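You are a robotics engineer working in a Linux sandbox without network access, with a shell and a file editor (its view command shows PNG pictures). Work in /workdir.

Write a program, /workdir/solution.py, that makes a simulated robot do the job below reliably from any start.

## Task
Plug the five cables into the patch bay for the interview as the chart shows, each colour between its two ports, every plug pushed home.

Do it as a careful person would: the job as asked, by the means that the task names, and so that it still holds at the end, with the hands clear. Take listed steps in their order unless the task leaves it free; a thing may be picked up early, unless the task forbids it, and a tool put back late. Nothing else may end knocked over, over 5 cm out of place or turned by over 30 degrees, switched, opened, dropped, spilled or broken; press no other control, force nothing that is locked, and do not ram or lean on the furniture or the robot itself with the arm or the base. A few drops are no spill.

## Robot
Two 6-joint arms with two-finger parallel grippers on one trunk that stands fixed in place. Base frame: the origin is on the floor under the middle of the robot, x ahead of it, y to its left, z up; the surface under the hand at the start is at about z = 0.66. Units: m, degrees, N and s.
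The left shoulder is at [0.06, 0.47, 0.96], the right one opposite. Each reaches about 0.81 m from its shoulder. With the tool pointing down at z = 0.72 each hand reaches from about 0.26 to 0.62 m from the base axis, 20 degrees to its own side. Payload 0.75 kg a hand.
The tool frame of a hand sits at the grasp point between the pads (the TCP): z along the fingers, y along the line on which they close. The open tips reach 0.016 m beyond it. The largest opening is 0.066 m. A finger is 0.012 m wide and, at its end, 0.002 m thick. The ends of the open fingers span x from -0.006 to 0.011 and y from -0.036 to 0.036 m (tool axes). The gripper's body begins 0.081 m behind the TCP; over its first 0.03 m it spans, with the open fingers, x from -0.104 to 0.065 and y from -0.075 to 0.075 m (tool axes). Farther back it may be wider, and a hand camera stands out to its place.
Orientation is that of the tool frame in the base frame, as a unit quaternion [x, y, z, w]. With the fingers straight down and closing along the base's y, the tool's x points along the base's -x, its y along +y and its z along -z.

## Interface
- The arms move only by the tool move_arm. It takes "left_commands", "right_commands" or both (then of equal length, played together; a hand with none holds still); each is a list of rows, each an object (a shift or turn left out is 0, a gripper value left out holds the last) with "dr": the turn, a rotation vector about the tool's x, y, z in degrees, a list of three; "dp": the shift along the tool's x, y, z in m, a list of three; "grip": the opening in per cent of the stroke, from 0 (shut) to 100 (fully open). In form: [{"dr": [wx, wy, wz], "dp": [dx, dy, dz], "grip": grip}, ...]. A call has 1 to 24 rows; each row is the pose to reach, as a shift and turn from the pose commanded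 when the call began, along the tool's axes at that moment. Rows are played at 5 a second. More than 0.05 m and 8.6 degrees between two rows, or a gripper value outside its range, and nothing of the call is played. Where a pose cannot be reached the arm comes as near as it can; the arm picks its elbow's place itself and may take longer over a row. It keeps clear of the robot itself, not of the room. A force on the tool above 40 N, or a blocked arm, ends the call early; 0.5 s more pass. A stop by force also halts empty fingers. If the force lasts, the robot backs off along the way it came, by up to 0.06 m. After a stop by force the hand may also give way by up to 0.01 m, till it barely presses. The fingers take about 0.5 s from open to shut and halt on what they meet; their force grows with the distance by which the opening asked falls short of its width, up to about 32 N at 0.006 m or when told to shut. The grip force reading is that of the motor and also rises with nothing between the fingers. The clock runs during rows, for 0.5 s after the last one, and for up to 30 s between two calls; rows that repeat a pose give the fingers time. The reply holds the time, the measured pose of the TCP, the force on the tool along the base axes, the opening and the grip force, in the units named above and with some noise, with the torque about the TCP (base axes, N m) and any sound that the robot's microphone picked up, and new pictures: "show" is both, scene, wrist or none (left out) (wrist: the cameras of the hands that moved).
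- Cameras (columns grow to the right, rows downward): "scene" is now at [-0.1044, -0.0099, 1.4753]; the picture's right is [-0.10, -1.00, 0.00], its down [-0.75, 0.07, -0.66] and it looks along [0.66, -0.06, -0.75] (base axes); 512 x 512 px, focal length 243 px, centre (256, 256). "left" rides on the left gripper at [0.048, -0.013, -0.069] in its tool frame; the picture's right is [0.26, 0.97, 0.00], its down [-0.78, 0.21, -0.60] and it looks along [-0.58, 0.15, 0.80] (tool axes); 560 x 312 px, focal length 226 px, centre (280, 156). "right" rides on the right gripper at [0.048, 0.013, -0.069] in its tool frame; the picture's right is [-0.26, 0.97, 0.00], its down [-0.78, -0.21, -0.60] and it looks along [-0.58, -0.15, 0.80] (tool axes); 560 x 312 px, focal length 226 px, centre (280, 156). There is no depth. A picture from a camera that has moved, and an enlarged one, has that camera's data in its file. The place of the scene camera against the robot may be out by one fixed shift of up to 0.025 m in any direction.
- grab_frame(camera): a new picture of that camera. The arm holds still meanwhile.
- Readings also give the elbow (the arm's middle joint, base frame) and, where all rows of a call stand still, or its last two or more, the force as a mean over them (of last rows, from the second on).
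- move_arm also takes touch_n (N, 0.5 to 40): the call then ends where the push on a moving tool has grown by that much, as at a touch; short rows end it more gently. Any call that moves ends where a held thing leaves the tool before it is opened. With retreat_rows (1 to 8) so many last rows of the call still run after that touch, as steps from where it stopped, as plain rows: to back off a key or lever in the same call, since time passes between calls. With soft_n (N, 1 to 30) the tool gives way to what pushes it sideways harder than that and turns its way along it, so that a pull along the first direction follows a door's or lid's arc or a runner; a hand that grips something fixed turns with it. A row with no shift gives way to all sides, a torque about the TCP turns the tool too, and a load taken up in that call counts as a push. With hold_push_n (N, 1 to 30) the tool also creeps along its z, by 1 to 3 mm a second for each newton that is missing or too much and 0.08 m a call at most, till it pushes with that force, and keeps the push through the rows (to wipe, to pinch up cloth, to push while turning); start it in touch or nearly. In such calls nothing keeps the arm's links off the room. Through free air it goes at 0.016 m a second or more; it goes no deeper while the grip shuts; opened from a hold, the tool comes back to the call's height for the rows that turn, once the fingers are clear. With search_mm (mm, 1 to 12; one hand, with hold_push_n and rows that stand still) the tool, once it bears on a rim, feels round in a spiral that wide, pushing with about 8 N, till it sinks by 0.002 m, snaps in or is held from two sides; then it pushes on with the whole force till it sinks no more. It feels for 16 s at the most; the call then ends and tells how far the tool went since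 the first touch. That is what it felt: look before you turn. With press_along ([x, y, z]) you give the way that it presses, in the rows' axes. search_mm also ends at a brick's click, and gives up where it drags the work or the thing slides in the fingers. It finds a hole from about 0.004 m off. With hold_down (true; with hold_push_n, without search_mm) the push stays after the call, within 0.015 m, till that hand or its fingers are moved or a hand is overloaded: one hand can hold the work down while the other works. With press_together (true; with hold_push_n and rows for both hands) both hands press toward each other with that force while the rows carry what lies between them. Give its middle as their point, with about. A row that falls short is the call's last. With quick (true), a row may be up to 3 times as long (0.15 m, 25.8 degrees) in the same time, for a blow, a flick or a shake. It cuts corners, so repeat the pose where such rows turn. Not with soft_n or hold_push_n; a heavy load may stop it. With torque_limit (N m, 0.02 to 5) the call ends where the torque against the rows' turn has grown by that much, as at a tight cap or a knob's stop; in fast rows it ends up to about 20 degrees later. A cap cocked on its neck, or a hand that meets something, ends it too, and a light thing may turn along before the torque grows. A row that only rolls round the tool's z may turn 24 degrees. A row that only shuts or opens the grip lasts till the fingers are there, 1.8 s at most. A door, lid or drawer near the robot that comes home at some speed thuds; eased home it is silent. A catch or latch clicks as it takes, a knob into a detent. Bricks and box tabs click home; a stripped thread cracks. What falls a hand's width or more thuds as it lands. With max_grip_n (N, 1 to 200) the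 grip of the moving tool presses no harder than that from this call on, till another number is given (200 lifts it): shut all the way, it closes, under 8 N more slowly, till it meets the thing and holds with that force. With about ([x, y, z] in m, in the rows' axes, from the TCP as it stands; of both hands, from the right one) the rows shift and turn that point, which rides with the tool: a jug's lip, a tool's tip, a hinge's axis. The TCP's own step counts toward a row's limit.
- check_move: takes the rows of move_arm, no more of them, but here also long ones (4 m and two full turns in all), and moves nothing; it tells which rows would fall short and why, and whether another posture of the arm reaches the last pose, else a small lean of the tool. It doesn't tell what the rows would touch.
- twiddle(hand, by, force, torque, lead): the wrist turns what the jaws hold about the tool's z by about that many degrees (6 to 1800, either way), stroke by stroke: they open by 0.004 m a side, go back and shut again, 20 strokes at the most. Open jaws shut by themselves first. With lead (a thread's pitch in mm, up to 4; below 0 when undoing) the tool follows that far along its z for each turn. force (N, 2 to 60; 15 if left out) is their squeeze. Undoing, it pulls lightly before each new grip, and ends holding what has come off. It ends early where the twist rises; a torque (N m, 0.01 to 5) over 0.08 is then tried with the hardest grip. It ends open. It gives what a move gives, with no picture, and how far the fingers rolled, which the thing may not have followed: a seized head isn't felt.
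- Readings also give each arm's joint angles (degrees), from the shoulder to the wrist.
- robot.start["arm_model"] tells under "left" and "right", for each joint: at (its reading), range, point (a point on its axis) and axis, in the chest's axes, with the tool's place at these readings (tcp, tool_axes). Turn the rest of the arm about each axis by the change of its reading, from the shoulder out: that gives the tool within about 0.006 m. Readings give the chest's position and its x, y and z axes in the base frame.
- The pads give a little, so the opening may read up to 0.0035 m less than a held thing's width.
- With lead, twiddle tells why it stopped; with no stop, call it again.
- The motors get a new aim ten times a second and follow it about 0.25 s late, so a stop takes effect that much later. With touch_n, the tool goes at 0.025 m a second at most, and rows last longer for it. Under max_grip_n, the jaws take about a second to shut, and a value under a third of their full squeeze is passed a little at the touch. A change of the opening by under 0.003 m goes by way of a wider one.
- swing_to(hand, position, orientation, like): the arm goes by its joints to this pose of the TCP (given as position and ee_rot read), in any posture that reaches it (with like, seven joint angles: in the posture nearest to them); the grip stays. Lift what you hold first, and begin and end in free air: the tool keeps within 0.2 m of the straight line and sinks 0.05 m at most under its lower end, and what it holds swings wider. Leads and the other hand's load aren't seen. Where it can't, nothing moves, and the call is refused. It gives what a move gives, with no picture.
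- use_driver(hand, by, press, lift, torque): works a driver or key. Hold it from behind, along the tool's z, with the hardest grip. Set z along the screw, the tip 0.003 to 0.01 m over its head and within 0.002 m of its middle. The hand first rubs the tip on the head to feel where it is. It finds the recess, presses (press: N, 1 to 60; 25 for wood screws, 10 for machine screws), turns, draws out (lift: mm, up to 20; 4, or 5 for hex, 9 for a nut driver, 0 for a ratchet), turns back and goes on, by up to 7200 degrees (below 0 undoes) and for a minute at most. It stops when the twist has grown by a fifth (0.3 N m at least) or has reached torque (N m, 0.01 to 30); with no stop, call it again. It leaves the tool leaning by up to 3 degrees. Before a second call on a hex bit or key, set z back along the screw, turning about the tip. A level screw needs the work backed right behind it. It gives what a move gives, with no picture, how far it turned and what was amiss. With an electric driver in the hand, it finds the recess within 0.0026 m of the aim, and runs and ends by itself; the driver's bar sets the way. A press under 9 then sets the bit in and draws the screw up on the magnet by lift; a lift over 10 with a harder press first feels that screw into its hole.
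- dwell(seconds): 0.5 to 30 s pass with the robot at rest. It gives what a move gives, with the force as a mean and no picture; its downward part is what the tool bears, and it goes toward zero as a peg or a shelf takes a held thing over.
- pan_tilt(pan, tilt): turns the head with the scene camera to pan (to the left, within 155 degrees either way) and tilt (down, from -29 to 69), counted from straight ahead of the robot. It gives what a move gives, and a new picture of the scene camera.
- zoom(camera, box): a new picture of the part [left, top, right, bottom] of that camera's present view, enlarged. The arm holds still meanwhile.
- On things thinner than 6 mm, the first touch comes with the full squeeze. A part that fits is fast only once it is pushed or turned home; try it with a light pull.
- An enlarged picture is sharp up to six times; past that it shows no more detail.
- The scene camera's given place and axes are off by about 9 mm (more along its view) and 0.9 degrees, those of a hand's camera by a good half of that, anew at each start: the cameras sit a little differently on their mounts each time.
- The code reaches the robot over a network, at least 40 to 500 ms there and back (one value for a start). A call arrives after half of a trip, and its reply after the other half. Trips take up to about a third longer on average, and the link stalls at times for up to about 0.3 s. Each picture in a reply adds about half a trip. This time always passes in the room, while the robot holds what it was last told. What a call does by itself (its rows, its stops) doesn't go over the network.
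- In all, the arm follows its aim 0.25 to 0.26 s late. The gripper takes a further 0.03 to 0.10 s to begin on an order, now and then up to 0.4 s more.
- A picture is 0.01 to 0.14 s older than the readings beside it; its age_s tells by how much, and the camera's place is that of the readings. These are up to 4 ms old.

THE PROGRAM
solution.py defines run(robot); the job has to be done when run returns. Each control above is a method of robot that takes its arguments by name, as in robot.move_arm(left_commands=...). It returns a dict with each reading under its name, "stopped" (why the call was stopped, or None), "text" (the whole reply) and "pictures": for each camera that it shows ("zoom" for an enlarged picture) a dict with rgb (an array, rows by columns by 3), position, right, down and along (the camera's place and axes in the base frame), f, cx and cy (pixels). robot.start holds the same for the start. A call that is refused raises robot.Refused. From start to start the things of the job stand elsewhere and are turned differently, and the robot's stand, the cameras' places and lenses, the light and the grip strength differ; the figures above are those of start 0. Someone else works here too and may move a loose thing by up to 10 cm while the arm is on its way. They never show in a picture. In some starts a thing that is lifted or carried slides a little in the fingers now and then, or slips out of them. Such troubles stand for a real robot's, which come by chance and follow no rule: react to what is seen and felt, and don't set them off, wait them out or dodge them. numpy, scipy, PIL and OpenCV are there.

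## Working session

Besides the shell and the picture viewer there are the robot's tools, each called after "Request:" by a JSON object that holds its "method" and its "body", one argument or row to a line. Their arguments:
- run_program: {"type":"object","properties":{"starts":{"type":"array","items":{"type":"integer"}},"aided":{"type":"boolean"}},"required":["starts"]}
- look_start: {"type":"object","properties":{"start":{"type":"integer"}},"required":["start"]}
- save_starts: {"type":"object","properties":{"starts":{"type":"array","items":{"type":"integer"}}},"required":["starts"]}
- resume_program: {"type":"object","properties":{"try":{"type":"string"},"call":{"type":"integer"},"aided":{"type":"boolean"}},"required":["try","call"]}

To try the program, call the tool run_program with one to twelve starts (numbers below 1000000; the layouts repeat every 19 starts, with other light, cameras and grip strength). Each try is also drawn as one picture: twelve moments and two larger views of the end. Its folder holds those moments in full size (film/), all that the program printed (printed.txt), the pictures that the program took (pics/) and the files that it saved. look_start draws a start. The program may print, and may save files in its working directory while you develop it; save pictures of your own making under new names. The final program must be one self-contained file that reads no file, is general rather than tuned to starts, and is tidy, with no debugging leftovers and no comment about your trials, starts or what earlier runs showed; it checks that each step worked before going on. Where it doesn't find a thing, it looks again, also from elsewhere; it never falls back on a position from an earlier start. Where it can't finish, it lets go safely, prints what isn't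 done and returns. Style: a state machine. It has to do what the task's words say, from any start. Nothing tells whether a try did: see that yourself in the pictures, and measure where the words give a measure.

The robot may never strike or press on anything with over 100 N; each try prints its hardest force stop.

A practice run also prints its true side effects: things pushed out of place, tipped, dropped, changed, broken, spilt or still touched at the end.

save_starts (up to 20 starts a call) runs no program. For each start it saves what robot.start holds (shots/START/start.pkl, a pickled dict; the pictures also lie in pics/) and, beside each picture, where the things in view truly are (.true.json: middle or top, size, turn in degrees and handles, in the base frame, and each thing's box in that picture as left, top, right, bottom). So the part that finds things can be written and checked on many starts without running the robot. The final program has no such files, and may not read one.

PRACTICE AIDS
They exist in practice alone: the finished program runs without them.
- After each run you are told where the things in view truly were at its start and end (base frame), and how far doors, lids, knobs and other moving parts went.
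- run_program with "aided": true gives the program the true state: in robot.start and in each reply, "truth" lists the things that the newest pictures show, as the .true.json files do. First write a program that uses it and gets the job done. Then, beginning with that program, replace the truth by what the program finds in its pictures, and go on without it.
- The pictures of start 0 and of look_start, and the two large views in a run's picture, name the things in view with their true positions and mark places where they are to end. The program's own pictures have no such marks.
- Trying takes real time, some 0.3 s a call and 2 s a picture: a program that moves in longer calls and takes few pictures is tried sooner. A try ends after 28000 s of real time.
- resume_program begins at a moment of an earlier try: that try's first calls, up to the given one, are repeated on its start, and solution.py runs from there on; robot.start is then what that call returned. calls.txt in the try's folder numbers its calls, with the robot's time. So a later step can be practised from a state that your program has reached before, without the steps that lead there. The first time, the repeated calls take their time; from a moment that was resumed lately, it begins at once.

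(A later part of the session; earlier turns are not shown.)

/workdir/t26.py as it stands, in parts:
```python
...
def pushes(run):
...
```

```bash
cd /workdir && cat src/c_hand.py src/e_chart.py src/x_dev.py
```

```text
# ---------------------------------------------------------------- the hands and the room

CABLE_REACH, WALL_MARGIN = 0.42, 0.012


class Grip:
    """A way to hold a plug: by its barrel or its pin, the hand rolled about it and leaning along it."""

    def __init__(self, part, roll, lean, lying):
        self.part, self.roll, self.lean = part, roll, lean
        self.station, self.opening, self.widths = {"barrel": (-0.001, 0.026, (0.009, 0.016)),
                                                   "pin": (0.033, 0.018, (0.003, 0.008))}[part]
        self.axes, self.depth = attitude(0, roll, lean), 0.009
        if lying:
            corner = FINGER_HALF * abs(self.axes[2, 0]) + (self.opening / 2 + FINGER_THICK) * abs(self.axes[2, 1])
            self.depth = FINGER_TIP - (0.0078 - corner) / abs(self.axes[2, 2])

    def pose(self, plug, gap=0.0):
        R = frame_along(plug.R[:, 0]) @ self.axes
        return plug.p + self.station * plug.R[:, 0] - (self.depth + gap) * R[:, 2], R

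    def lookout(self, plug, distance):
        """A pose from which the camera has the barrel amid the part of its picture that the fingers leave free."""
        R = self.pose(plug)[1]
        return plug.p + R @ [0.3 * distance - 0.028, 0, -distance], R

    def held(self):
        """Where this grip leaves the plug in the tool's frame."""
        axis = self.axes.T @ X
        return self.depth * Z - self.station * axis, axis


class Room:
    """What the hands have to keep clear of."""

    def __init__(self):
        self.bay, self.wall, self.filled = None, np.inf, set()

    def port(self, index):
        return self.bay.p + self.bay.R @ port_place(index)

    def clearance(self, p, R, width):
        sections = [(0.005, width / 2 + 0.002, 0.016), (0.008, width / 2 + 0.009, 0.0), (0.011, width / 2 + 0.015, -0.015),
                    (0.016, width / 2 + 0.038, -0.036), (0.016, width / 2 + 0.055, -0.05),
                    (0.025, 0.075, -0.081), (0.04, 0.04, -0.2), (0.045, 0.045, -0.28)]
        points = [(a * x, b * y, z) for x, y, z in sections for a in (-1, 1) for b in (-1, 1)]
        points += [(x, b * 0.033, z) for x, z in ((-0.104, -0.081), (-0.104, -0.111), (0.075, -0.06)) for b in (-1, 1)]
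        points = np.array(points) @ R.T + p
        gaps = [self.wall - points[:, 0].max(), points[8:, 2].min() - DESK - 0.005, 0.74 - np.abs(points[:, 1]).max()]
        if self.bay is not None:
            local = (points - self.bay.p) @ self.bay.R
            over = np.abs(local - X * BAY_DEPTH / 2) - [BAY_DEPTH / 2, BAY_WIDTH / 2, BAY_TOP]
            gaps.append(over.max(1)[0 if p[2] < self.bay.p[2] + BAY_TOP else 8:].min())
            for index in self.filled:
                gaps.append((np.abs(local - port_place(index) + [0.025, 0, 0.02]) - [0.025, 0.0075, 0.0275]).max(1).min())
        return min(gaps)


class Hand(Arm):
    """An arm with its camera and the plug that it holds."""

    def __init__(self, robot, side, room):
        super().__init__(robot, side)
        self.room = room
        self.first_view = View(robot.start["pictures"][side], hand=(self.p, self.R, self.width))
        self.mount = np.zeros(3)
        self.home = np.array([0.40, 0.47 * self.sign, 0.94])
        self.grip = self.centre = self.axis = self.tether = None

    def look(self, point=None, times=2.3):
        """A picture, or an enlarged one round the point."""
        if point is None:
            picture = self.robot.grab_frame(camera=self.side)["pictures"][self.side]
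        else:
            p, R, _ = self.first_view.hand
            box = self.first_view.box_round(p + R @ ((point - self.p) @ self.R - self.mount), times)
            picture = self.robot.zoom(camera=self.side, box=box)["pictures"]["zoom"]
        return View(picture, self.R @ self.mount, (self.p, self.R, self.width))

    def calibrate(self):
        """Finds how the camera sits on the hand from the fingertips in its picture."""
        self.set_grip(0.028)
        for lean in (0, 50, 25):
            self.travel(self.home, attitude(0, 0, lean))
            offset, quality = fit_fingertips(self.look())
            trace(self, "mount", offset * 1000, quality)
            if quality > 0.6:
                self.mount = self.mount + offset
                return
        raise Trouble("the %s camera does not show its fingertips" % self.side)

    def free_way(self, start, end):
        """Whether the way between two postures keeps clear of the room and leaves a held cable slack."""
        poses = [self.kin.forward(q)[:2] for q in np.linspace(start, end, 14)]
        gaps = [self.room.clearance(p, R, self.width) for p, R in poses]
        if self.holds() and self.tether is not None:
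            spans = [norm(p - self.tether) for p, _ in poses]
            if max(spans) > max(CABLE_REACH, norm(self.p - self.tether) + 0.02):
                return False
        return min(gaps) > min(0.03, gaps[0] - 0.003, gaps[-1] - 0.003)

    def move(self, p, R, q, splits=2):
        """One leg of a long move; tells whether the arm got there. A plug is carried in rows, whose way is known."""
        try:
            whole = self.glide(p, R, q) if self.holds() and self.can_glide(q) else self.swing(p, R, q)
        except self.robot.Refused as refusal:
            trace(self, "refused", np.degrees(self.q), np.degrees(q), str(refusal)[:110], str(refusal)[110:220])
            if not self.can_glide(q):
                half = (self.q + q) / 2
                return splits > 0 and self.move(*self.kin.forward(half)[:2], half, splits - 1) and self.move(p, R, q, splits - 1)
            whole = self.glide(p, R, q)
        if not whole:
            self.shift(np.array([-0.025, 0, 0.02]))
            raise Trouble("the %s arm was stopped on its way" % self.side)
        return True

    def travel(self, p, R, like=None):
        """A long move, by way of a higher pose where the direct way is not free."""
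        ends = self.postures(p, R, 3.0 * self.holds())
        if like is not None:
            ends = sorted(ends, key=lambda q: norm(q - like))[:1]
        lift = np.array([-0.04, 0, 0.08])
        here, there = (self.p + lift, self.R), (p + lift, R)
        middle = (self.p + p) / 2 * [0, 1, 0] + [0.38, 0, 0.87], attitude(0, 0, 10)
        detours = [[], [there], [here], [middle], [here, there], [here, middle, there]]
        for detour in detours if self.holds() else detours + [[(self.home, DOWN)]]:
            for end in ends:
                postures = [min(self.kin.postures(*pose), key=lambda q: norm(q - (self.q if pose is here else end)), default=None)
                            for pose in detour] + [end]
                if any(q is None for q in postures) or not all(map(self.free_way, [self.q] + postures, postures)):
                    continue
                trace(self, "travel", len(detour), p, np.degrees(end))
                if all(self.move(*pose, q) for pose, q in zip(detour + [(p, R)], postures)):
                    return
        raise Trouble("the %s arm finds no free way" % self.side)

    def parked(self):
        return norm(self.p - self.home) < 0.03

    def park(self):
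        if not self.parked():
            self.travel(self.home, DOWN)

    def sight(self, colour, plug, shift, twist):
        """The plug near where it was thought to be, seen between the open fingers."""
        view = self.look(plug.p)
        covered = view.finger_mask(margin=0.0005)
        for spread, tries in ((1, 25), (2, 80)):
            seen = fit_plug(view, colour, Fit.guess(plug.p, plug.R, spread * shift, spread * twist), covered, tries)
            trace(self, "sight", (seen.p - plug.p) * 1000, np.degrees(seen.R[:, 0] - plug.R[:, 0]), seen.coloured, seen.met.mean(), seen.fill, plug=(colour, seen))
            if seen.coloured > 25 and seen.met.mean() > 0.35 and seen.fill > FILL:
                return seen
        raise Trouble("the %s plug is not where it was" % colour)

    def grasp(self, colour, plug, grip):
        """Closes in on the plug from a little way off, looking again at each step, and grips it."""
        for gap, shift, twist in ((0.022, 0.008, 6), (0.007, 0.004, 3), (0.0, 0.003, 3)):
            plug = self.sight(colour, plug, shift, twist)
            self.settle(*grip.pose(plug, gap), 0.002 if gap else 0.0015, 2, touch_n=18)
        if (grip.pose(plug)[0] - self.p) @ self.R[:, 2] > 0.005:
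            raise Trouble("something is in the fingers' way to the %s plug" % colour)
        self.set_grip(0.0)
        trace(self, "gripped", self.width, self.force, (grip.pose(plug)[0] - self.p) @ self.R * 1000)
        if not grip.widths[0] < self.width < grip.widths[1]:
            self.set_grip(grip.opening)
            raise Trouble("the fingers did not close on the %s plug" % colour)
        self.grip, (self.centre, self.axis) = grip, grip.held()

    def holds(self):
        return self.grip is not None and self.grip.widths[0] < self.width < self.grip.widths[1]

    def see_held(self, colour):
        """Measures how the plug sits in the fingers; returns the picture."""
        by_pin, fits = self.grip.part == "pin", []
        view = self.look(self.p + self.R @ (self.centre + (0 if by_pin else 0.012) * self.axis), 1.6 if by_pin else 2.3)
        covered = view.finger_mask((-self.sign,), 0.0003)
        for slide, swing, tries in ((0.002, 3, 6), (0.005, 8, 20), (0.01, 20, 60)):
            prior = Fit.guess(self.p + self.R @ self.centre, frame_along(self.R @ self.axis),
                              (slide, 0.0015 if by_pin else 0.0004, slide), (4, swing, 4) if by_pin else (0.8, swing, 0.8), self.R)
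            fits.append(fit_plug(view, colour, prior, covered, tries))
            seen = max(fits, key=lambda fit: fit.coloured + fit.met.sum() - 4 * fits.index(fit))
            if seen.coloured > 38 and seen.fill > 0.85 and seen.met.mean() > 0.7:
                break
        trace(self, "held", (seen.p - self.p) @ self.R * 1000, self.lean(), np.degrees((seen.R[:, 0] @ self.R - self.axis)), fits.index(seen), seen.coloured, seen.met.mean(), seen.fill, plug=(colour, seen))
        if not self.holds() or seen.coloured < 22 or seen.fill < 0.6:
            raise Trouble("the %s plug is not in the fingers as it should be" % colour)
        self.centre, self.axis = (seen.p - self.p) @ self.R, seen.R[:, 0] @ self.R
        return view

    def lean(self):
        return np.degrees(np.arctan2(self.axis[2], -self.axis[0]))

    def carrying(self, centre, axes, roll):
        """The pose that brings the held plug's barrel to centre, its tip along the first of the axes."""
        R = axes @ attitude(0, roll, self.lean())
        R = rotmat(np.cross(R @ self.axis, axes[:, 0])) @ R
        return centre - R @ self.centre, R

    def let_go(self, back):
        """Opens the fingers and draws them back along themselves."""
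        opening, self.grip = self.grip.opening - 0.002 if self.grip else max(self.width, 0.018), None
        self.set_grip(opening)
        for share in (0.3, 0.7):
            self.steer(self.p - share * back * self.R[:, 2], self.R, step=0.015)


# ---------------------------------------------------------------- the chart

# The labels on the bay, from left to right: six outputs, then six inputs.
LABELS = ("AUX", "MIX", "MUSIC", "CALLER", "GUEST", "HOST", "TRACK 1", "TRACK 2", "TRACK 3", "TRACK 4", "PHONES", "SPEAKER")
LETTER_HEIGHT = 20


def word_shape(ink, stretch=1.0):
    """The ink, cut to its bounds and brought to the common letter height."""
    rows, columns = np.flatnonzero((ink > 0.5).mean(1) > 0.03), np.flatnonzero((ink > 0.5).any(0))
    if len(rows) < 5 or len(columns) < 5:
        raise Trouble("a name is missing on the chart")
    ink = ink[rows[0]:rows[-1] + 1, columns[0]:columns[-1] + 1]
    size = (round(stretch * LETTER_HEIGHT * ink.shape[1] / ink.shape[0]), LETTER_HEIGHT)
    return cv2.GaussianBlur(np.pad(cv2.resize(ink, size, interpolation=cv2.INTER_AREA), ((0, 0), (3, 3))), (0, 0), 0.9)


def printed_word(text):
    """The label in bold sans-serif letters; the figure 1 gets a foot."""
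    paper, font = Image.new("L", (600, 120)), ImageFont.load_default(64)
    pen, text = ImageDraw.Draw(paper), text.replace(" ", "  ")
    pen.text((20, 90), text, 255, font, anchor="ls", stroke_width=1, stroke_fill=255)
    if text.endswith("1"):
        stem = paper.getbbox()[2] - 4
        pen.rectangle((stem - 13, 84, stem + 13, 90), 255)
    return word_shape(np.asarray(paper, np.float32) / 255, 1.17)


def word_distance(first, second):
    """How unlike two words are, either being stretched here and there to match the other."""
    cost = np.sum((first.T[:, None] - second.T[None]) ** 2, axis=2)
    total = np.full(np.add(cost.shape, 2), np.inf)
    total[1, 1] = 0
    for row in range(len(cost)):
        ways = total[row + 1, 1:-1], total[row + 1, :-2] + cost[row] + 0.3, total[row, 1:-1] + cost[row] + 0.3
        total[row + 2, 2:] = cost[row] + np.min(ways, axis=0)
    return total[-1, -1] / max(cost.shape)


def written_word(view, end, way, side):
    """The word beside one end of a cable's symbol."""
    across, up = np.meshgrid(np.linspace(0.03, 1.08, 300)[::side] * side, np.linspace(0.15, -0.11, 75))
    light = sample(view.rgb.max(2), view.project(end + across[..., None] * way + up[..., None] * np.cross(way, X)))
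    dark = 1 - light / np.percentile(light, 80)
    ink = np.clip(dark / max(np.percentile(dark, 97), 0.3), 0, 1).astype(np.float32)
    labels, _ = ndimage.label(ink > 0.5)
    letters = [k + 1 for k, box in enumerate(ndimage.find_objects(labels))
               if 24 < box[0].stop - box[0].start < 55 and ink[box].max() > 0.8 and 0 < box[0].start and box[0].stop < 75]
    return word_shape(ink * ndimage.binary_dilation(np.isin(labels, letters), iterations=3))


def read_chart(view, wall):
    """The colour of the cable for each port that the chart on the wall names."""
    sideways, height = np.meshgrid(np.arange(0.5, -0.6, -0.001), np.arange(1.2, DESK + 0.05, -0.001))
    places = np.stack([np.full_like(height, wall), sideways, height], -1)
    pixels, words, distances = view.project(places), [printed_word(label) for label in LABELS], ([], [])
    for colour in COLOURS:
        painted = sample(colour_mask(view, colour).astype(np.float32), pixels) * view.holds(pixels) > 0.5
        labels, count = ndimage.label(ndimage.maximum_filter(painted, (9, 131)))
        marks = [places[painted & (labels == k + 1)] for k in range(count)]
        marks = [mark for mark in marks if 0.08 < np.ptp(mark[:, 1]) < 0.22 and np.ptp(mark[:, 2]) < 0.04]
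        if not marks:
            raise Trouble("the chart does not show the %s cable" % colour)
        mark = max(marks, key=len)
        line = np.polyfit(mark[:, 1], mark[:, 2], 1)
        left, right = (np.array([wall, y, np.polyval(line, y)]) for y in (mark[:, 1].max(), mark[:, 1].min()))
        for table, end, side, choice in zip(distances, (left, right), (-1, 1), (words[:6], words[6:])):
            written = written_word(view, end, right - left, side)
            table.append([word_distance(written, word) for word in choice])
    chart = {}
    for first, table in zip((0, 6), map(np.array, distances)):
        rows, ports = optimize.linear_sum_assignment(table)
        trace(None, "chart", table[rows, ports], np.sort(table, 1)[:, 1] - table[rows, ports], ports)
        if table[rows, ports].max() > 1.0:
            raise Trouble("a name on the chart is not legible")
        chart.update(zip((first + ports).tolist(), COLOURS))
    return chart


import pickle as _pickle
LOG=[]; _last={}
def _fmt(x):
    if isinstance(x,np.ndarray): return '['+' '.join(('%.3f' if np.abs(x).max()<1.0001 else '%.1f')%v for v in x.ravel())+']'
    if isinstance(x,(float,np.floating)): return '%.4g'%x
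    if isinstance(x,list): return '['+' '.join(_fmt(v) for v in x)+']'
    return str(x)[:110]
def trace(hand,tag,*values,plug=None,port=None):
    extra=''; tr=_last.get('truth') or []
    col=(plug or port or [None])[0]; tp=[t for t in tr if col and t['name']==col+' jack plug']
    if tp and hand is not None:
        t=min(tp,key=lambda t:norm(np.array(t['centre'])-hand.p)); c=np.array(t['centre'])
        if plug: extra=' | true-seen '+_fmt((c-plug[1].p-0.01*plug[1].R[:,0])*1000)
        bay=[b for b in tr if b['name']=='patch bay']
        if bay: _last['bay']=bay[0]
        if port and 'bay' in _last:
            b=_last['bay']; Rb=turn(Z,b['yaw']+90); hole=np.array(b['centre'])+Rb@(port_place(port[1])+[-0.08,0,0.001]); yaw=(t['yaw']+180)%180-90
            extra=' | true mid '+_fmt((c+0.035*X-hole)*1000)+' yaw %d tilt %d'%(yaw,t['tilt']-90)+' bay '+_fmt(np.array(b['centre']))
    line='%.0f #%d %s %s %s%s'%(_last.get('t',0),_last.get('n',0),hand.side[0] if hand else '-',tag,' '.join(_fmt(v) for v in values),extra)
    print(line); LOG.append(dict(trace=line))
class _Spy:
    def __init__(s,robot): s.r=robot; s.start=robot.start; s.Refused=robot.Refused; LOG.append(dict(start=robot.start))
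    def __getattr__(s,name):
        def call(**k):
            r=getattr(s.r,name)(**k); _last['n']=_last.get('n',0)+1
            if 't' in r: _last['t']=r['t']
            if r.get('truth'): _last['truth']=r['truth']
            LOG.append(dict(n=_last['n'],call=name,args=k,r=r)); return r
        return call
_run=run
def run(robot):
    try: _run(_Spy(robot))
    except Exception:
        import traceback; print(traceback.format_exc())
    finally: _pickle.dump(LOG,open('log.pkl','wb')); print('\n'*30+' '*3000)
```

```bash
cd /workdir && cat src/f_job.py; cat sb.sh; cat t26.py
```

```text
# ---------------------------------------------------------------- the job

class Head:
    """The scene camera; shift sets its place right."""

    def __init__(self, robot, room):
        self.robot, self.room = robot, room
        self.picture, self.shift = robot.start["pictures"]["scene"], np.zeros(3)

    def look(self, point=None, times=3.0):
        if point is None:
            picture = self.picture = self.robot.grab_frame(camera="scene")["pictures"]["scene"]
        else:
            box = View(self.picture, self.shift).box_round(np.asarray(point), times)
            picture = self.robot.zoom(camera="scene", box=box)["pictures"]["zoom"]
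        return View(picture, self.shift)

    def find_bay(self):
        """The bay and a close picture of it; it is first looked for where it last stood."""
        for guess in (self.room.bay, None, None):
            p, R = spot_bay(self.look()) if guess is None else (guess.p, guess.R)
            view = self.look(p, 3.6)
            prior = Fit.guess(p, R, (0.02, 0.012, 0.008), (1, 1, 2), frame_along(unit(p - view.origin)))
            bay = search_bay(view, prior, view.finger_mask(), self.room.filled, 20, (8, 6, 4, 3, 2, 1.5))
            trace(None, "scene bay", bay.p, np.degrees(rotvec(bay.R)), bay.met.mean(), bay.margin)
            if bay.met.mean() > 0.6 and bay.margin > 40:
                return bay, view
        raise Trouble("the scene camera does not show the bay")


def upright(fit):
    """The bay's pose, standing level on the desk."""
    return Fit(np.r_[fit.p[:2], DESK + PORT_HEIGHT], turn(Z, np.degrees(np.arctan2(-fit.R[0, 1], fit.R[1, 1]))), fit.doubt)


class Route:
    """One plug's way: the hand that picks it up and how, and the hand that plugs it in (None: it is laid down first)."""

    def __init__(self, plug, picker, grip, posture, plugger, index, cost):
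        self.plug, self.picker, self.grip, self.posture = plug, picker, grip, posture
        self.plugger, self.index, self.cost = plugger, index, cost

    def likeness(self, other):
        """How far this route repeats the other's way to pick the plug up, from 0 to 1."""
        if other.picker is not self.picker or other.grip.part != self.grip.part or norm(other.plug.p - self.plug.p) > 0.015:
            return 0.0
        return 0.3 + 0.7 * np.exp(-np.hypot(other.grip.roll - self.grip.roll, other.grip.lean - self.grip.lean) / 8)


class Job:
    """The state machine: each state is a method that returns the next one."""

    PATIENCE, TAKING_LEAN = 12, 32

    def __init__(self, robot):
        self.robot, self.room = robot, Room()
        self.head = Head(robot, self.room)
        self.hands = [Hand(robot, side, self.room) for side in ("left", "right")]
        self.chart, self.gaps, self.pushes, self.snapped = {}, {}, Counter(), set()
        self.setbacks, self.failed_routes = Counter(), []
        self.whereabouts, self.others, self.desk_view = {}, [], None
        self.colour = self.route = self.docking = None
        self.retries = 0

    def run(self):
        state = self.survey
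        while state is not None:
            trace(None, "=== " + state.__name__)
            try:
                state = state()
            except (Trouble, self.robot.Refused) as trouble:
                print("Setback in %s: %s" % (state.__name__, trouble))
                self.setbacks[self.colour] += 1
                self.retries += 1
                if state == self.pick:
                    self.failed_routes.append(self.route)
                state = self.recover if self.retries < 6 else self.abandon

    def other(self, hand):
        return self.hands[hand is self.hands[0]]

    def holder(self):
        """The hand that holds a plug; of two, the one that has the barrel."""
        return min((hand for hand in self.hands if hand.holds()), key=lambda hand: hand.grip.part, default=None)

    # ------------------------------------------------------------ looking and planning

    def survey(self):
        """Clears the view and relates the cameras to the hands."""
        for hand in self.hands:
            hand.calibrate()
        seen, _ = self.head.find_bay()
        self.room.bay, self.room.wall = upright(seen), seen.p[0] + BAY_DEPTH
        places = []
        for hand, index in zip(self.hands, (2, 9)):
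            places.append(Docking(hand, index, 0).survey(30))
            hand.park()
        self.room.bay.p[:2] = np.mean(places, axis=0)[:2]
        self.head.shift += self.room.bay.p - seen.p
        self.room.wall = find_wall(self.head.look(), self.room.bay) - WALL_MARGIN
        trace(None, "room", self.room.bay.p, self.room.wall)
        return self.read

    def read(self):
        """Reads the chart and notes where each cable lies."""
        times = (3.2, 2.4, 3.8, 1.8)[self.retries % 4]
        wall = self.room.wall + WALL_MARGIN
        self.chart = read_chart(self.head.look([wall, self.room.bay.p[1], DESK + 0.23], times), wall)
        print("The chart says:", ", ".join("%s %s" % (LABELS[index], colour) for index, colour in sorted(self.chart.items())))
        for side in (1, -1):
            view = self.head.look([0.48, 0.32 * side, DESK])
            for colour in COLOURS:
                for plug in spot_plugs(view, colour, view.finger_mask(), self.room.bay):
                    self.whereabouts[colour] = plug.p
        return self.inspect

    def inspect(self):
        """With both hands out of the way, sees where the bay stands and how each plug sits in it."""
        self.colour = self.route = self.docking = None
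        for hand in self.hands:
            hand.park()
        bay, self.desk_view = self.head.find_bay()
        self.room.bay = upright(bay)
        self.gaps = {index: plug_gap(self.desk_view, bay, index, self.chart[index]) for index in self.pushes}
        self.room.filled = {index for index, gap in self.gaps.items() if gap is not None}
        self.snapped &= self.room.filled
        self.retries = 0
        return self.choose

    def is_home(self, index):
        limit = 0.003 if index in self.snapped else 0.001 if self.pushes[index] > 2 else -np.inf
        return index in self.room.filled and self.gaps[index] < limit

    def choose(self):
        """Finishes what is begun; then takes the cables side by side, those next to the bay first."""
        ports = [index for index, colour in self.chart.items()
                 if not self.is_home(index) and self.setbacks[colour] < self.PATIENCE and self.pushes[index] < self.PATIENCE]
        if not ports:
            return self.finish
        begun, middle = {self.chart[index] for index in self.room.filled}, self.room.bay.p[1]

        def rank(index):
            colour = self.chart[index]
            aside = self.whereabouts.get(colour, -Y)[1] - middle
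            return self.setbacks[colour] // 8, index not in self.room.filled, colour not in begun, aside < 0, abs(aside)

        index = min(ports, key=rank)
        self.colour = self.chart[index]
        if index in self.room.filled:
            self.route = Route(None, None, None, None, None, index, 0)
            return self.grip_again
        return self.plan

    def loose_plugs(self, view):
        """The plugs of the present colour in a picture, less those in the bay."""
        covered, axis = view.finger_mask(), self.room.bay.R[:, 0]
        for index in self.room.filled if view.hand is None else ():
            covered |= plug_mask(view, self.room.port(index) - SEATED * axis, axis)
        seats = [self.room.port(index) - SEATED * axis for index in self.room.filled if self.chart[index] == self.colour]
        slack = 0.012 if view.hand is None else 0.04
        return [plug for plug in spot_plugs(view, self.colour, covered, self.room.bay)
                if all(norm(unit(seat - view.origin) - unit(plug.p - view.origin)) * norm(seat - view.origin) > slack for seat in seats)]

    def search_views(self):
        """Pictures of the desk: from the scene camera, then from the hands' cameras."""
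        side = 1 if self.whereabouts.get(self.colour, Y)[1] > self.room.bay.p[1] else -1
        for place in ([0.48, 0.32 * side, DESK], [0.48, -0.32 * side, DESK], [0.4, self.room.bay.p[1], DESK]):
            yield self.head.look(place)
        for ahead, sideways in ((0.3, 0.15), (0.3, -0.15), (0.32, 0.4), (0.32, -0.4), (0.42, 0.15), (0.42, -0.15)):
            hand = self.hands[sideways * side < 0]
            hand.set_grip(0.06)
            hand.travel(np.array([ahead, sideways * side, 0.88]), attitude(0, 0, -20))
            view = hand.look()
            hand.set_grip(0.028)
            hand.park()
            yield view

    def search(self):
        """Finds the loose plugs of the present colour and notes which others lie near."""
        for view in self.search_views():
            plugs = self.loose_plugs(view)
            if plugs:
                self.others = [plug for colour in COLOURS if colour != self.colour
                               for plug in spot_plugs(view, colour, view.finger_mask(), self.room.bay)]
                self.whereabouts[self.colour] = plugs[0].p
                return plugs
        self.setbacks[self.colour] += 3
        raise Trouble("no loose %s plug is in sight" % self.colour)

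    def grips(self, hand, plug, part, others):
        """The grips by which the hand can take the lying plug, each with its posture and a cost."""
        rolls, leans = ((0, 8, -8), (32, 28, 36, 24, 40, 21)) if part == "barrel" else ((0, 12, -12, 24, -24), (5, 15, 23, 30, 36, -8, -20))
        near = [other.p + station * other.R[:, 0] for other in others for station in np.arange(-0.025, 0.046, 0.01)]
        for grip in (Grip(part, roll, lean, True) for roll in rolls for lean in leans):
            p, R = grip.pose(plug)
            room = min(self.room.clearance(*grip.pose(plug, gap), grip.opening) for gap in (0, 0.025))
            if room < 0.004 or self.room.clearance(*grip.lookout(plug, 0.12), grip.opening) < 0.025:
                continue
            tips = [p + R @ [0, side * grip.opening / 2, FINGER_TIP] for side in (-1, 1)]
            crowding = max([0.018 - norm((tip - point)[:2]) for tip in tips for point in near] + [0])
            for q in hand.kin.postures(p, R):
                above = hand.kin.inverse(*grip.pose(plug, 0.05), q)
                if above is None or q[2] < np.radians(32) or np.any(np.abs(above - hand.kin.limits.T) < 0.06):
                    continue
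                bend = np.degrees(min(abs(q[4]), above[4] * np.sign(q[4])))
                if bend > 5:
                    yield grip, above, (abs(grip.lean - leans[0]) / 20 + abs(grip.roll) / 12 + max(0, 13 - bend) / 3
                                        + abs(q[3]) / 3 + max(0, 0.018 - room) * 200 + crowding * 200)

    def routes(self, plug, others, ports):
        """The ways to bring the plug to one of the ports. A cable's outer plug goes first: its mate then swings into the gap."""
        for hand in self.hands:
            partner = self.other(hand)
            grips = [found for part in ("barrel", "pin") for found in self.grips(hand, plug, part, others)]
            for index in ports:
                far = 20 * norm(plug.p - self.room.port(index)) - 60 * abs(plug.p[1] - self.room.bay.p[1])
                rolls = {lean: port_roll(hand, index, lean) for lean in {grip.lean for grip, _, _ in grips if grip.part == "barrel"}}
                partner_roll = port_roll(partner, index, self.TAKING_LEAN) if grips else None
                for grip, q, cost in grips:
                    plugger, roll, extra = (hand, rolls[grip.lean], 0) if grip.part == "barrel" else (partner, partner_roll, 1.5)
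                    if roll is None:
                        plugger, roll, extra = None, 0, 9
                    else:
                        extra += 25 * max(0, norm(self.room.port(index) - plugger.kin.points[1]) - 0.68)
                    yield Route(plug, hand, grip, q, plugger, index, far + cost + extra + abs(roll) / 15)

    def plan(self):
        """Picks the plug, the port, the hands and the grip for the next step."""
        ports = [index for index, colour in self.chart.items() if colour == self.colour and index not in self.room.filled]
        plugs = self.search()
        routes = [route for plug in plugs for route in self.routes(plug, self.others + [p for p in plugs if p is not plug], ports)]
        if not routes:
            raise Trouble("no hand can take the %s plug where it lies" % self.colour)
        self.route = route = min(routes, key=lambda route: route.cost + 3 * sum(map(route.likeness, self.failed_routes)))
        trace(route.picker, "route", self.colour, route.index, route.grip.part, route.grip.roll, route.grip.lean, route.plugger and route.plugger.side, route.cost, route.plug.p, route.plug.R[:, 0], np.degrees(route.posture))
        for hand in self.hands:
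            hand.tether = next((self.room.port(index) - 0.04 * X for index in self.room.filled if self.chart[index] == self.colour), None)
        return self.pick

    # ------------------------------------------------------------ moving plugs

    def find_again(self):
        """The route's plug as the picking hand sees it from above."""
        route, hand = self.route, self.route.picker
        for distance, aside in ((0.16, 0.0), (0.12, 0.0), (0.2, 0.02)):
            p, R = route.grip.lookout(route.plug, distance)
            p = p + aside * R[:, 1]
            if self.room.clearance(p, R, hand.width) < 0.025 or not hand.postures(p, R):
                continue
            hand.travel(p, R, route.posture)
            plugs = self.loose_plugs(hand.look())
            trace(hand, "spot", [(found.p - route.plug.p) * 1000 for found in plugs], [found.sureness for found in plugs])
            for plug in sorted(plugs, key=lambda plug: norm(plug.p - route.plug.p)):
                alike = plug.R[:, 0] @ route.plug.R[:, 0]
                if norm(plug.p - route.plug.p) < 0.05 and abs(alike) > 0.94:
                    return Fit(plug.p, frame_along(plug.R[:, 0] * np.sign(alike)), plug.doubt)
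        raise Trouble("the %s plug is not where it was" % self.colour)

    def pick(self):
        """Grips the plug and lifts it."""
        route, hand = self.route, self.route.picker
        hand.set_grip(route.grip.opening)
        plug = self.find_again()
        hand.travel(*route.grip.pose(plug, 0.05), route.posture)
        hand.grasp(self.colour, plug, route.grip)
        hand.rise(0.12)
        hand.see_held(self.colour)
        return self.carry_on()

    def carry_on(self):
        """The next state for the plug that is held."""
        hand, index = self.holder(), self.route.index
        if hand.grip.part == "pin":
            return self.lay_down if port_roll(self.other(hand), index, self.TAKING_LEAN) is None else self.hand_over
        return self.lay_down if not 15 < hand.lean() < 48 or port_roll(hand, index, hand.lean()) is None else self.approach

    def hand_over(self):
        """One hand holds the plug out by its pin, and the other takes the barrel."""
        giver = self.holder()
        taker, place = self.other(giver), np.array([0.37, 0.04 * giver.sign, 0.86])
        for _ in range(3):
            giver.travel(*giver.carrying(place, np.eye(3), -80 * giver.sign))
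            giver.see_held(self.colour)
            if (giver.R @ giver.axis)[0] > 0.985:
                break
        plug = Fit(giver.p + giver.R @ giver.centre, frame_along(giver.R @ giver.axis), None)
        grip = Grip("barrel", -22 * taker.sign, self.TAKING_LEAN, False)
        taker.set_grip(grip.opening)
        taker.travel(*grip.pose(plug, 0.11))
        view = taker.look(plug.p, 1.6)
        plug = spot_offered(view, self.colour, plug, view.finger_mask())
        if plug is None:
            raise Trouble("the %s hand does not see the plug that is held out" % taker.side)
        taker.travel(*grip.pose(plug, 0.05), taker.q)
        taker.grasp(self.colour, plug, grip)
        giver.let_go(0.09)
        giver.park()
        taker.see_held(self.colour)
        return self.carry_on()

    def lay_down(self):
        """Lays the plug on a bare spot of the desk, tip ahead, from where it is easy to take anew."""
        hand, goal, view = self.holder(), self.room.port(self.route.index), self.desk_view
        R = attitude(0, 0, np.clip(hand.lean(), -15, 38))
        lift = 0.004 + 0.04 * abs((R @ hand.axis)[2])
        bare = ndimage.distance_transform_edt(np.pad(wood_mask(view), 1))[1:-1, 1:-1].astype(np.float32)

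        def cost(spot):
            room = self.room.clearance(*Grip("pin", 0, 5, True).pose(Fit(spot + 0.02 * X, np.eye(3), None)), 0.04)
            free = sample(bare, view.project(spot + np.array([[-0.012 * X, 0.012 * X, 0.035 * X]]))).min() / view.scale(spot)
            strain = 0 if hand.tether is None else max(0, norm(spot - hand.tether) - CABLE_REACH + 0.08)
            return (norm(spot - goal) + 2 * abs(spot[0] - 0.38) + 0.5 * abs(spot[1] - 0.1 * hand.sign)
                    - 25 * min(free, 0.025) + 100 * max(0, 0.018 - room) + 20 * strain)

        spots = [np.array([x, y, DESK + 0.011]) for x in np.arange(0.31, 0.5, 0.015) for y in np.arange(-0.44, 0.45, 0.015)]
        for spot in sorted(spots, key=cost):
            p = spot + lift * Z - R @ hand.centre
            if any(abs(q[4]) > 0.2 and q[2] > 0.6 for q in hand.postures(p, R)):
                hand.travel(p + 0.06 * Z, R)
                hand.settle(p, R, 0.003, 2, touch_n=15)
                hand.let_go(0.06)
                self.whereabouts[self.colour] = spot
                self.setbacks[self.colour] += 1
                return self.inspect
        raise Trouble("there is no spot to lay the %s plug on" % self.colour)

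    def approach(self):
        """Brings the plug before its port."""
        hand, index = self.holder(), self.route.index
        self.docking = Docking(hand, index, port_roll(hand, index, hand.lean()))
        self.docking.survey(hand.lean())
        hand.see_held(self.colour)
        self.docking.come_down(self.colour)
        return self.insert

    def insert(self):
        """Lines the plug up and pushes; where the tip meets the panel, tries again."""
        for _ in range(5):
            self.docking.line_up(self.colour)
            if self.push() > 0.012:
                return self.release
        raise Trouble("the %s plug does not enter its port" % self.colour)

    def push(self):
        index = self.route.index
        depth, snapped = self.docking.push()
        trace(self.docking.hand, "pushed", depth * 1000, snapped, port=(self.colour, index))
        if depth > 0.012:
            self.pushes[index] += 1
        if snapped:
            self.snapped.add(index)
        return depth

    def release(self):
        hand = self.docking.hand
        hand.let_go(0.06)
        hand.rise(0.04)
        return self.inspect

    def grip_again(self):
        """Takes a plug that stands out of its port by the barrel and pushes it home."""
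        index = self.route.index
        rolls = [(port_roll(hand, index, self.TAKING_LEAN), hand) for hand in self.hands]
        roll, hand = min(((roll, hand) for roll, hand in rolls if roll is not None), key=lambda pair: abs(pair[0]), default=(0, None))
        if hand is None:
            raise Trouble("no hand reaches the %s port" % LABELS[index])
        grip, docking = Grip("barrel", roll, self.TAKING_LEAN, False), Docking(hand, index, roll)
        hand.set_grip(grip.opening - 0.002)
        docking.survey(grip.lean)
        centre = port_place(index) - (SEATED + self.gaps[index]) * X
        for gap in (0.06, 0.04):
            hand.travel(*grip.pose(Fit(docking.seen_at(centre), docking.seen_axes, None), gap), hand.q)
            if not docking.follow(hand.look(), 0.004, 1.0):
                raise Trouble("the bay is not where it was")
        hand.grasp(self.colour, Fit(docking.seen_at(centre), docking.seen_axes, None), grip)
        self.docking = docking
        docking.follow(hand.look(), 0.002, 0.4)
        self.push()
        return self.release

    # ------------------------------------------------------------ when things go wrong

    def recover(self):
        """Draws the hands back; a plug that is still held is tried once more, then laid down."""
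        holder, docking = self.holder(), self.docking
        if holder is not None and docking is not None and docking.place is not None:
            self.docking, depth = None, docking.tip()[0][0]
            if depth > 0.02:
                self.pushes[docking.index] += 1
                holder = None
            elif depth > -0.04:
                holder.shift(-(depth + 0.04) * docking.ways[:, 0], step=0.005)
        for hand in self.hands:
            if hand is not holder and not hand.parked():
                hand.let_go(0.06)
                hand.rise(0.04)
                hand.park()
        if holder is None:
            return self.inspect if self.chart else self.survey
        if holder.p[2] < DESK + 0.12:
            holder.rise(0.06)
        if self.retries > 2:
            return self.lay_down
        holder.see_held(self.colour)
        return self.carry_on()

    def abandon(self):
        """Sets a held plug down where it is and clears the hands, as far as that can be done."""
        for hand in self.hands:
            with suppress(Trouble, self.robot.Refused):
                if hand.holds():
                    hand.shift((DESK + 0.02 - hand.p[2]) * Z, touch_n=12)
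            with suppress(Trouble, self.robot.Refused):
                if not hand.parked():
                    hand.let_go(0.06)
                    hand.park()
        return self.finish if self.retries > 8 else self.inspect if self.chart else self.survey

    def finish(self):
        missing = ["the %s plug at %s" % (colour, LABELS[index]) for index, colour in self.chart.items() if not self.is_home(index)]
        if not self.chart:
            print("Not done: the chart was not read, so no cable is plugged in.")
        elif missing:
            print("Not done:", ", ".join(missing))
        else:
            print("All five cables are plugged in as the chart shows.")


def run(robot):
    Job(robot).run()
grep -v '^\s*$' /workdir/runs/$1/printed.txt | grep -e ' route ' -e Setback -e ' stop ' -e 'pushed.*False' -e 'Not done' -e 'All five' -e 'lay_down' -e grip_again -e Error -e abandon | sed 's/ | true mid/ |/; s/ bay \[.*//; s/ route / /; s/stopped in row . (\(left\|right\) hand): //' | awk '{ if ($5 ~ /^[0-9]+$/ && ($6=="pin"||$6=="barrel")) print $1,$2,$3,$4,$5,$6,$7,$8,$9,$11,$12,$14,$15,$(NF-2),$(NF-1); else print }' | cut -c1-${2:-130}
from dev import *
import re
def pushes(run):
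    L=load(run); E={e['n']:e for e in L if 'n' in e}; cur=[]; colour=None
    for e in L:
        s=e.get('trace','')
        m=re.search(r' route (\w+) (\d+)',s)
        if m: colour,index=m.group(1),int(m.group(2))
        m=re.search(r'#(\d+) ([lr]) push (\S+) \[(.*?)\] \[(.*?)\]',s)
        if m:
            n=int(m.group(1)); r=E[n]['r']; side={'l':'left','r':'right'}[m.group(2)]
            t=[t for t in r['truth'] if t['name']==colour+' jack plug']
            if not t: continue
            t=min(t,key=lambda t:norm(np.array(t['centre'])-r[side+'_position']))
            rows=len(E[n]['args'][side+'_commands'])
            cur.append((n,float(m.group(3)),np.array(m.group(4).split(),float),np.array(m.group(5).split(),float),np.array(t['centre'])*1000,t['tilt']-90,(t['yaw']+180)%180-90,rows,t))
        if ' pushed ' in s:
            yield side,colour,index,cur; cur=[]
if __name__=='__main__':
  run=sys.argv[1]
  for k,(side,colour,index,cur) in enumerate(pushes(run)):
    if str(k) in sys.argv[2:]:
        print(side,colour,index)
        for n,F,tip,f,c,tilt,yaw,rows,t in cur: print(' #%d F%d'%(n,F),tip,f,'true',(c-cur[0][4]).round(),'z',round(c[2]-705),'tilt',tilt,'yaw',yaw,'w' if rows>4 else '')
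```

```bash
cd /workdir && ls runs | tail -20 && cat > t27.py <<'E'
from t26 import *
import sys
for run in sys.argv[1:]:
  print(run)
  for k,(side,colour,index,cur) in enumerate(pushes(run)):
    if not cur: continue
    print(' %2d %s%-2d'%(k,side[0],index),'tilt',cur[0][5],'->',cur[-1][5],'yaw',cur[0][6],'->',cur[-1][6],' '.join('%d:%.0f'%(c[1],c[2][0]) for c in cur))
E
python t27.py 018_start4 018_start1 018_start2 018_start5
```

```text
011_start3
011_start7
011_start9
012_start12
012_start4
013_start0
013_start9
014_start0
014_start9
015_start0
016_start0
016_start9
017_start0
017_start3
017_start4
017_start9
018_start1
018_start2
018_start4
018_start5
018_start4
  0 r3  tilt -1 -> -1 yaw -14.0 -> -16.0 0:0 0:1 2:3 2:7 2:11 2:11 4:17 4:18 6:20 6:20 8:24 8:26 8:30
  1 r9  tilt -1 -> -1 yaw -21.0 -> -44.0 0:1 0:1 2:5 2:8 2:10 2:14 2:17 2:17 4:19 4:19 6:24 6:25 6:27 6:29
  2 r4  tilt -1 -> -1 yaw -15.0 -> -28.0 0:2 0:3 2:7 2:10 2:11 2:12 4:17 4:18 6:20 6:20 8:23 8:28 8:30
  3 r6  tilt -1 -> -1 yaw -1.0 -> -2.0 0:1 0:3 0:4 0:6 0:9 0:10 2:13 2:14 4:18 4:18 6:19 6:20 8:21 8:22 10:28 10:30
  4 r5  tilt -1 -> -1 yaw -10.0 -> -67.0 0:1 0:4 0:6 0:6 2:10 2:11 4:18 4:19 6:25 6:28 6:29
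  5 r7  tilt -1 -> 0 yaw -43.0 -> -43.0 0:-0 0:1 0:2 2:6 2:7 2:10 2:12 2:16 2:17 2:18 4:18 6:20 6:23 6:26 6:28
  6 r8  tilt -1 -> 0 yaw 0.0 -> -1.0 0:0 0:4 0:8 0:10 0:13 0:14 0:15 2:18 2:19 4:20 4:21 6:27 6:29 6:31
  7 l2  tilt -2 -> -3 yaw 7.0 -> 86.0 0:1 0:3 0:8 0:9 0:10 2:11 2:15 2:17 2:17 4:18 6:19 8:20 8:20 10:45
  8 l2  tilt 0 -> 0 yaw 5.0 -> -32.0 0:19 2:19 4:19 6:22 6:25 6:29
  9 r10 tilt 0 -> 0 yaw -4.0 -> -5.0 0:2 0:3 0:3 2:6 2:10 2:12 2:14 2:17 2:18 2:19 4:21 4:22 4:24 4:26 4:27 4:29 4:32
 10 l1  tilt -3 -> -3 yaw -2.0 -> -4.0 0:-1 0:1 0:2 2:5 2:8 2:9 4:14 4:14 6:18 6:18 8:22 8:26 8:29 8:31 8:39
 11 l1  tilt 1 -> 1 yaw -7.0 -> -8.0 0:25 2:26 4:26 6:28 6:31
018_start1
  0 l3  tilt 0 -> 0 yaw 0.0 -> 1.0 0:1 0:4 0:6 0:8 0:9 0:10 2:16 2:16 4:18 4:18 6:18 8:29
  1 r9  tilt 0 -> 1 yaw 0.0 -> 0.0 0:1 0:1 2:5 2:9 2:11 2:14 2:17 2:18 4:20 4:21 6:26 6:28
  2 r4  tilt 0 -> 0 yaw 1.0 -> -1.0 0:1 0:2 2:5 2:8 2:10 2:11 4:18 4:19 6:21 6:25 6:25 8:29
  3 r6  tilt 1 -> -1 yaw 2.0 -> -3.0 0:-0 0:2 0:4 0:7 0:9 0:10 2:15 2:16 2:18 2:18 4:19 6:19 8:21 8:25 8:29
  4 r5  tilt 0 -> -1 yaw 2.0 -> -5.0 0:-1 0:1 0:3 0:6 0:8 0:9 0:10 0:11 2:15 2:17 2:18 2:18 4:20 4:20 6:20 8:23 8:26 8:30
  5 r7  tilt 0 -> 0 yaw 1.0 -> -2.0 0:1 0:1 2:5 2:9 2:11 2:14 2:16 2:16 4:18 4:18 6:21 6:22 8:29
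  6 r8  tilt 0 -> 1 yaw 0.0 -> 0.0 0:2 0:4 0:7 0:9 0:11 0:11 2:16 2:18 4:21 4:22 6:28
  7 r2  tilt 1 -> 1 yaw 1.0 -> 1.0 0:-0 0:2 0:3 0:6 0:8 0:9 2:11 2:14 2:15 2:16 4:17 4:18 6:19 6:22 6:25 6:29
  8 r10 tilt -1 -> 0 yaw 0.0 -> 0.0 0:1 0:1 2:4 2:8 2:11 2:14 2:16 2:17 4:20 4:22 4:23 6:27
  9 l1  tilt -1 -> -1 yaw -65.0 -> 78.0 0:-1 0:1 0:3 0:3 2:4 3:9 3:11 3:13 3:16 3:17 3:18 5:19 7:19 9:22 9:25 9:29
018_start2
  0 l3  tilt 0 -> 0 yaw 0.0 -> 0.0 0:0 0:3 0:5 0:8 0:10 0:11 2:17 2:18 4:20 4:20 6:20 8:23 8:28 8:30
  1 r9  tilt 1 -> 1 yaw -7.0 -> -13.0 0:2 0:5 0:8 0:10 0:11 2:16 2:18 2:19 4:22 4:22 6:28 6:30
  2 r4  tilt 1 -> 1 yaw 4.0 -> 30.0 0:1 0:3 0:6 0:7 2:11 2:12 4:16 4:18 4:19 6:21 6:21 8:26 8:28 8:30
  3 r6  tilt 0 -> 0 yaw 1.0 -> -1.0 0:0 0:0 2:1 3:7 3:12 3:16 3:18 3:18 5:20 7:21 7:22 9:28 9:30
  4 r5  tilt 1 -> -1 yaw 4.0 -> -16.0 0:2 0:5 0:9 0:10 2:12 2:12 4:14 4:18 4:19 6:20 6:20 8:23 8:30
  5 r7  tilt 0 -> 1 yaw 0.0 -> 1.0 0:1 0:1 2:6 2:10 2:14 2:17 2:17 4:20 4:21 6:24 6:25 8:29
  6 r8  tilt 2 -> 4 yaw 0.0 -> -2.0 0:0 0:3 0:3 2:7 2:10 2:10 4:16 4:18 4:18 6:19 8:19 10:20
  7 r8  tilt 2 -> -1 yaw -1.0 -> 0.0 0:19 2:20 4:20 6:22 6:22 8:28 8:31
  8 l2  tilt 1 -> 0 yaw 0.0 -> 0.0 0:1 0:2 0:2 2:6 2:10 2:11 2:11 4:15 4:18 4:19 6:19 8:23 8:26 8:30
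  9 r10 tilt 1 -> 2 yaw 0.0 -> 0.0 0:0 0:2 0:5 0:8 0:10 0:12 0:13 2:17 2:17 4:20 4:20 6:21 6:21 8:23 8:23 10:29
 10 l1  tilt 0 -> 0 yaw 1.0 -> 1.0 0:1 0:1 2:2 3:2
 11 l1  tilt 0 -> 0 yaw 1.0 -> 1.0 0:-0 0:2 0:6 0:10 0:11 0:11 2:17 2:17 4:19 4:19 6:18 8:21 8:28
018_start5
  0 l3  tilt 0 -> 0 yaw 0.0 -> 1.0 0:-0 0:-0 2:1 3:6 3:10 3:15 3:17 3:17 5:18 5:19 7:19 9:26 9:30
  1 r9  tilt 1 -> 1 yaw 10.0 -> 68.0 0:1 0:3 0:6 0:8 0:11 0:11 2:16 2:18 2:18 4:21 4:21 6:23 6:24 8:30
  2 l4  tilt 0 -> -2 yaw 0.0 -> 0.0 0:-0 0:1 0:2 2:7 2:10 2:13 2:17 2:18 4:18 6:20 6:20 8:23 8:23 10:29
  3 r6  tilt 1 -> 0 yaw 0.0 -> -1.0 0:1 0:3 0:6 0:7 2:13 2:13 4:19 4:20 6:22 6:22 8:22 10:31
  4 l5  tilt 0 -> 0 yaw 0.0 -> 1.0 0:-0 0:1 2:6 2:11 2:11 4:18 4:18 6:18 8:20 8:20 10:25 10:28 10:30
  5 r7  tilt 1 -> -1 yaw 11.0 -> -62.0 0:0 0:3 0:3 2:8 2:12 2:16 2:19 2:20 4:20 6:21 8:28 8:32
  6 r8  tilt 0 -> 0 yaw 1.0 -> -1.0 0:2 0:2 2:7 2:10 2:14 2:16 2:17 2:18 4:20 4:20 6:24 6:28 6:30
  7 l2  tilt -1 -> -1 yaw 0.0 -> 0.0 0:0 0:1 2:2 3:8 3:13 3:18 3:19 5:21 5:21 7:23 7:24 9:27 9:28 10:31
  8 r10 tilt 0 -> 1 yaw -1.0 -> -1.0 0:1 0:4 0:8 0:10 0:12 0:12 2:18 2:19 4:21 4:22 4:24 6:29 6:31
  9 r1  tilt 1 -> 0 yaw 4.0 -> 1.0 0:1 0:2 0:3 2:7 2:10 2:10 4:18 4:18 6:20 6:20 8:21 10:31
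```

```bash
cd /workdir && grep -h refused runs/018_*/printed.txt | cut -c1-330 | head -12; grep -c refused runs/018_*/printed.txt
```

```text
136 #84 l refused [27.7 45.4 75.4 0.3 37.4 47.9] [38.4 37.4 115.3 -43.1 -59.2 105.8] it found no way there; nothing moved 
136 #84 l refused [27.7 45.4 75.4 0.3 37.4 47.9] [33.0 41.4 95.3 -21.4 -10.9 76.8] it found no way there; nothing moved 
240 #149 l refused [19.4 36.0 97.1 -26.5 20.1 47.3] [43.4 36.5 118.7 -25.1 -58.3 95.7] it found no way there; nothing moved 
465 #284 l refused [10.0 33.3 102.5 -20.5 14.9 32.9] [42.9 36.7 118.3 -26.9 -58.0 97.0] it found no way there; nothing moved 
465 #284 l refused [10.0 33.3 102.5 -20.5 14.9 32.9] [26.4 35.0 110.4 -23.7 -21.6 65.0] it found no way there; nothing moved 
909 #561 r refused [-5.3 36.5 94.1 -16.0 33.4 51.5] [38.1 37.7 114.5 -43.9 -59.0 106.2] it found no way there; nothing moved 
909 #561 r refused [-5.3 36.5 94.1 -16.0 33.4 51.5] [16.4 37.1 104.3 -29.9 -12.8 78.9] it found no way there; nothing moved 
180 #150 l refused [20.3 37.1 93.7 -3.8 27.2 10.7] [38.4 37.9 114.3 -43.1 -58.8 106.0] it found no way there; nothing moved 
180 #150 l refused [20.3 37.1 93.7 -3.8 27.2 10.7] [29.4 37.5 104.0 -23.4 -15.8 58.3] it found no way there; nothing moved 
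269 #225 l refused [27.7 47.3 72.0 -14.0 52.7 78.7] [38.6 37.5 115.3 -42.4 -59.2 104.7] it found no way there; nothing moved 
357 #295 l refused [11.1 33.5 103.2 4.6 15.1 -5.7] [42.2 36.9 117.9 -28.9 -58.3 97.6] it found no way there; nothing moved 
357 #295 l refused [11.1 33.5 103.2 4.6 15.1 -5.7] [26.6 35.2 110.5 -12.1 -21.6 45.9] it found no way there; nothing moved 
runs/018_start1/printed.txt:7
runs/018_start2/printed.txt:9
runs/018_start4/printed.txt:8
runs/018_start5/printed.txt:4
```

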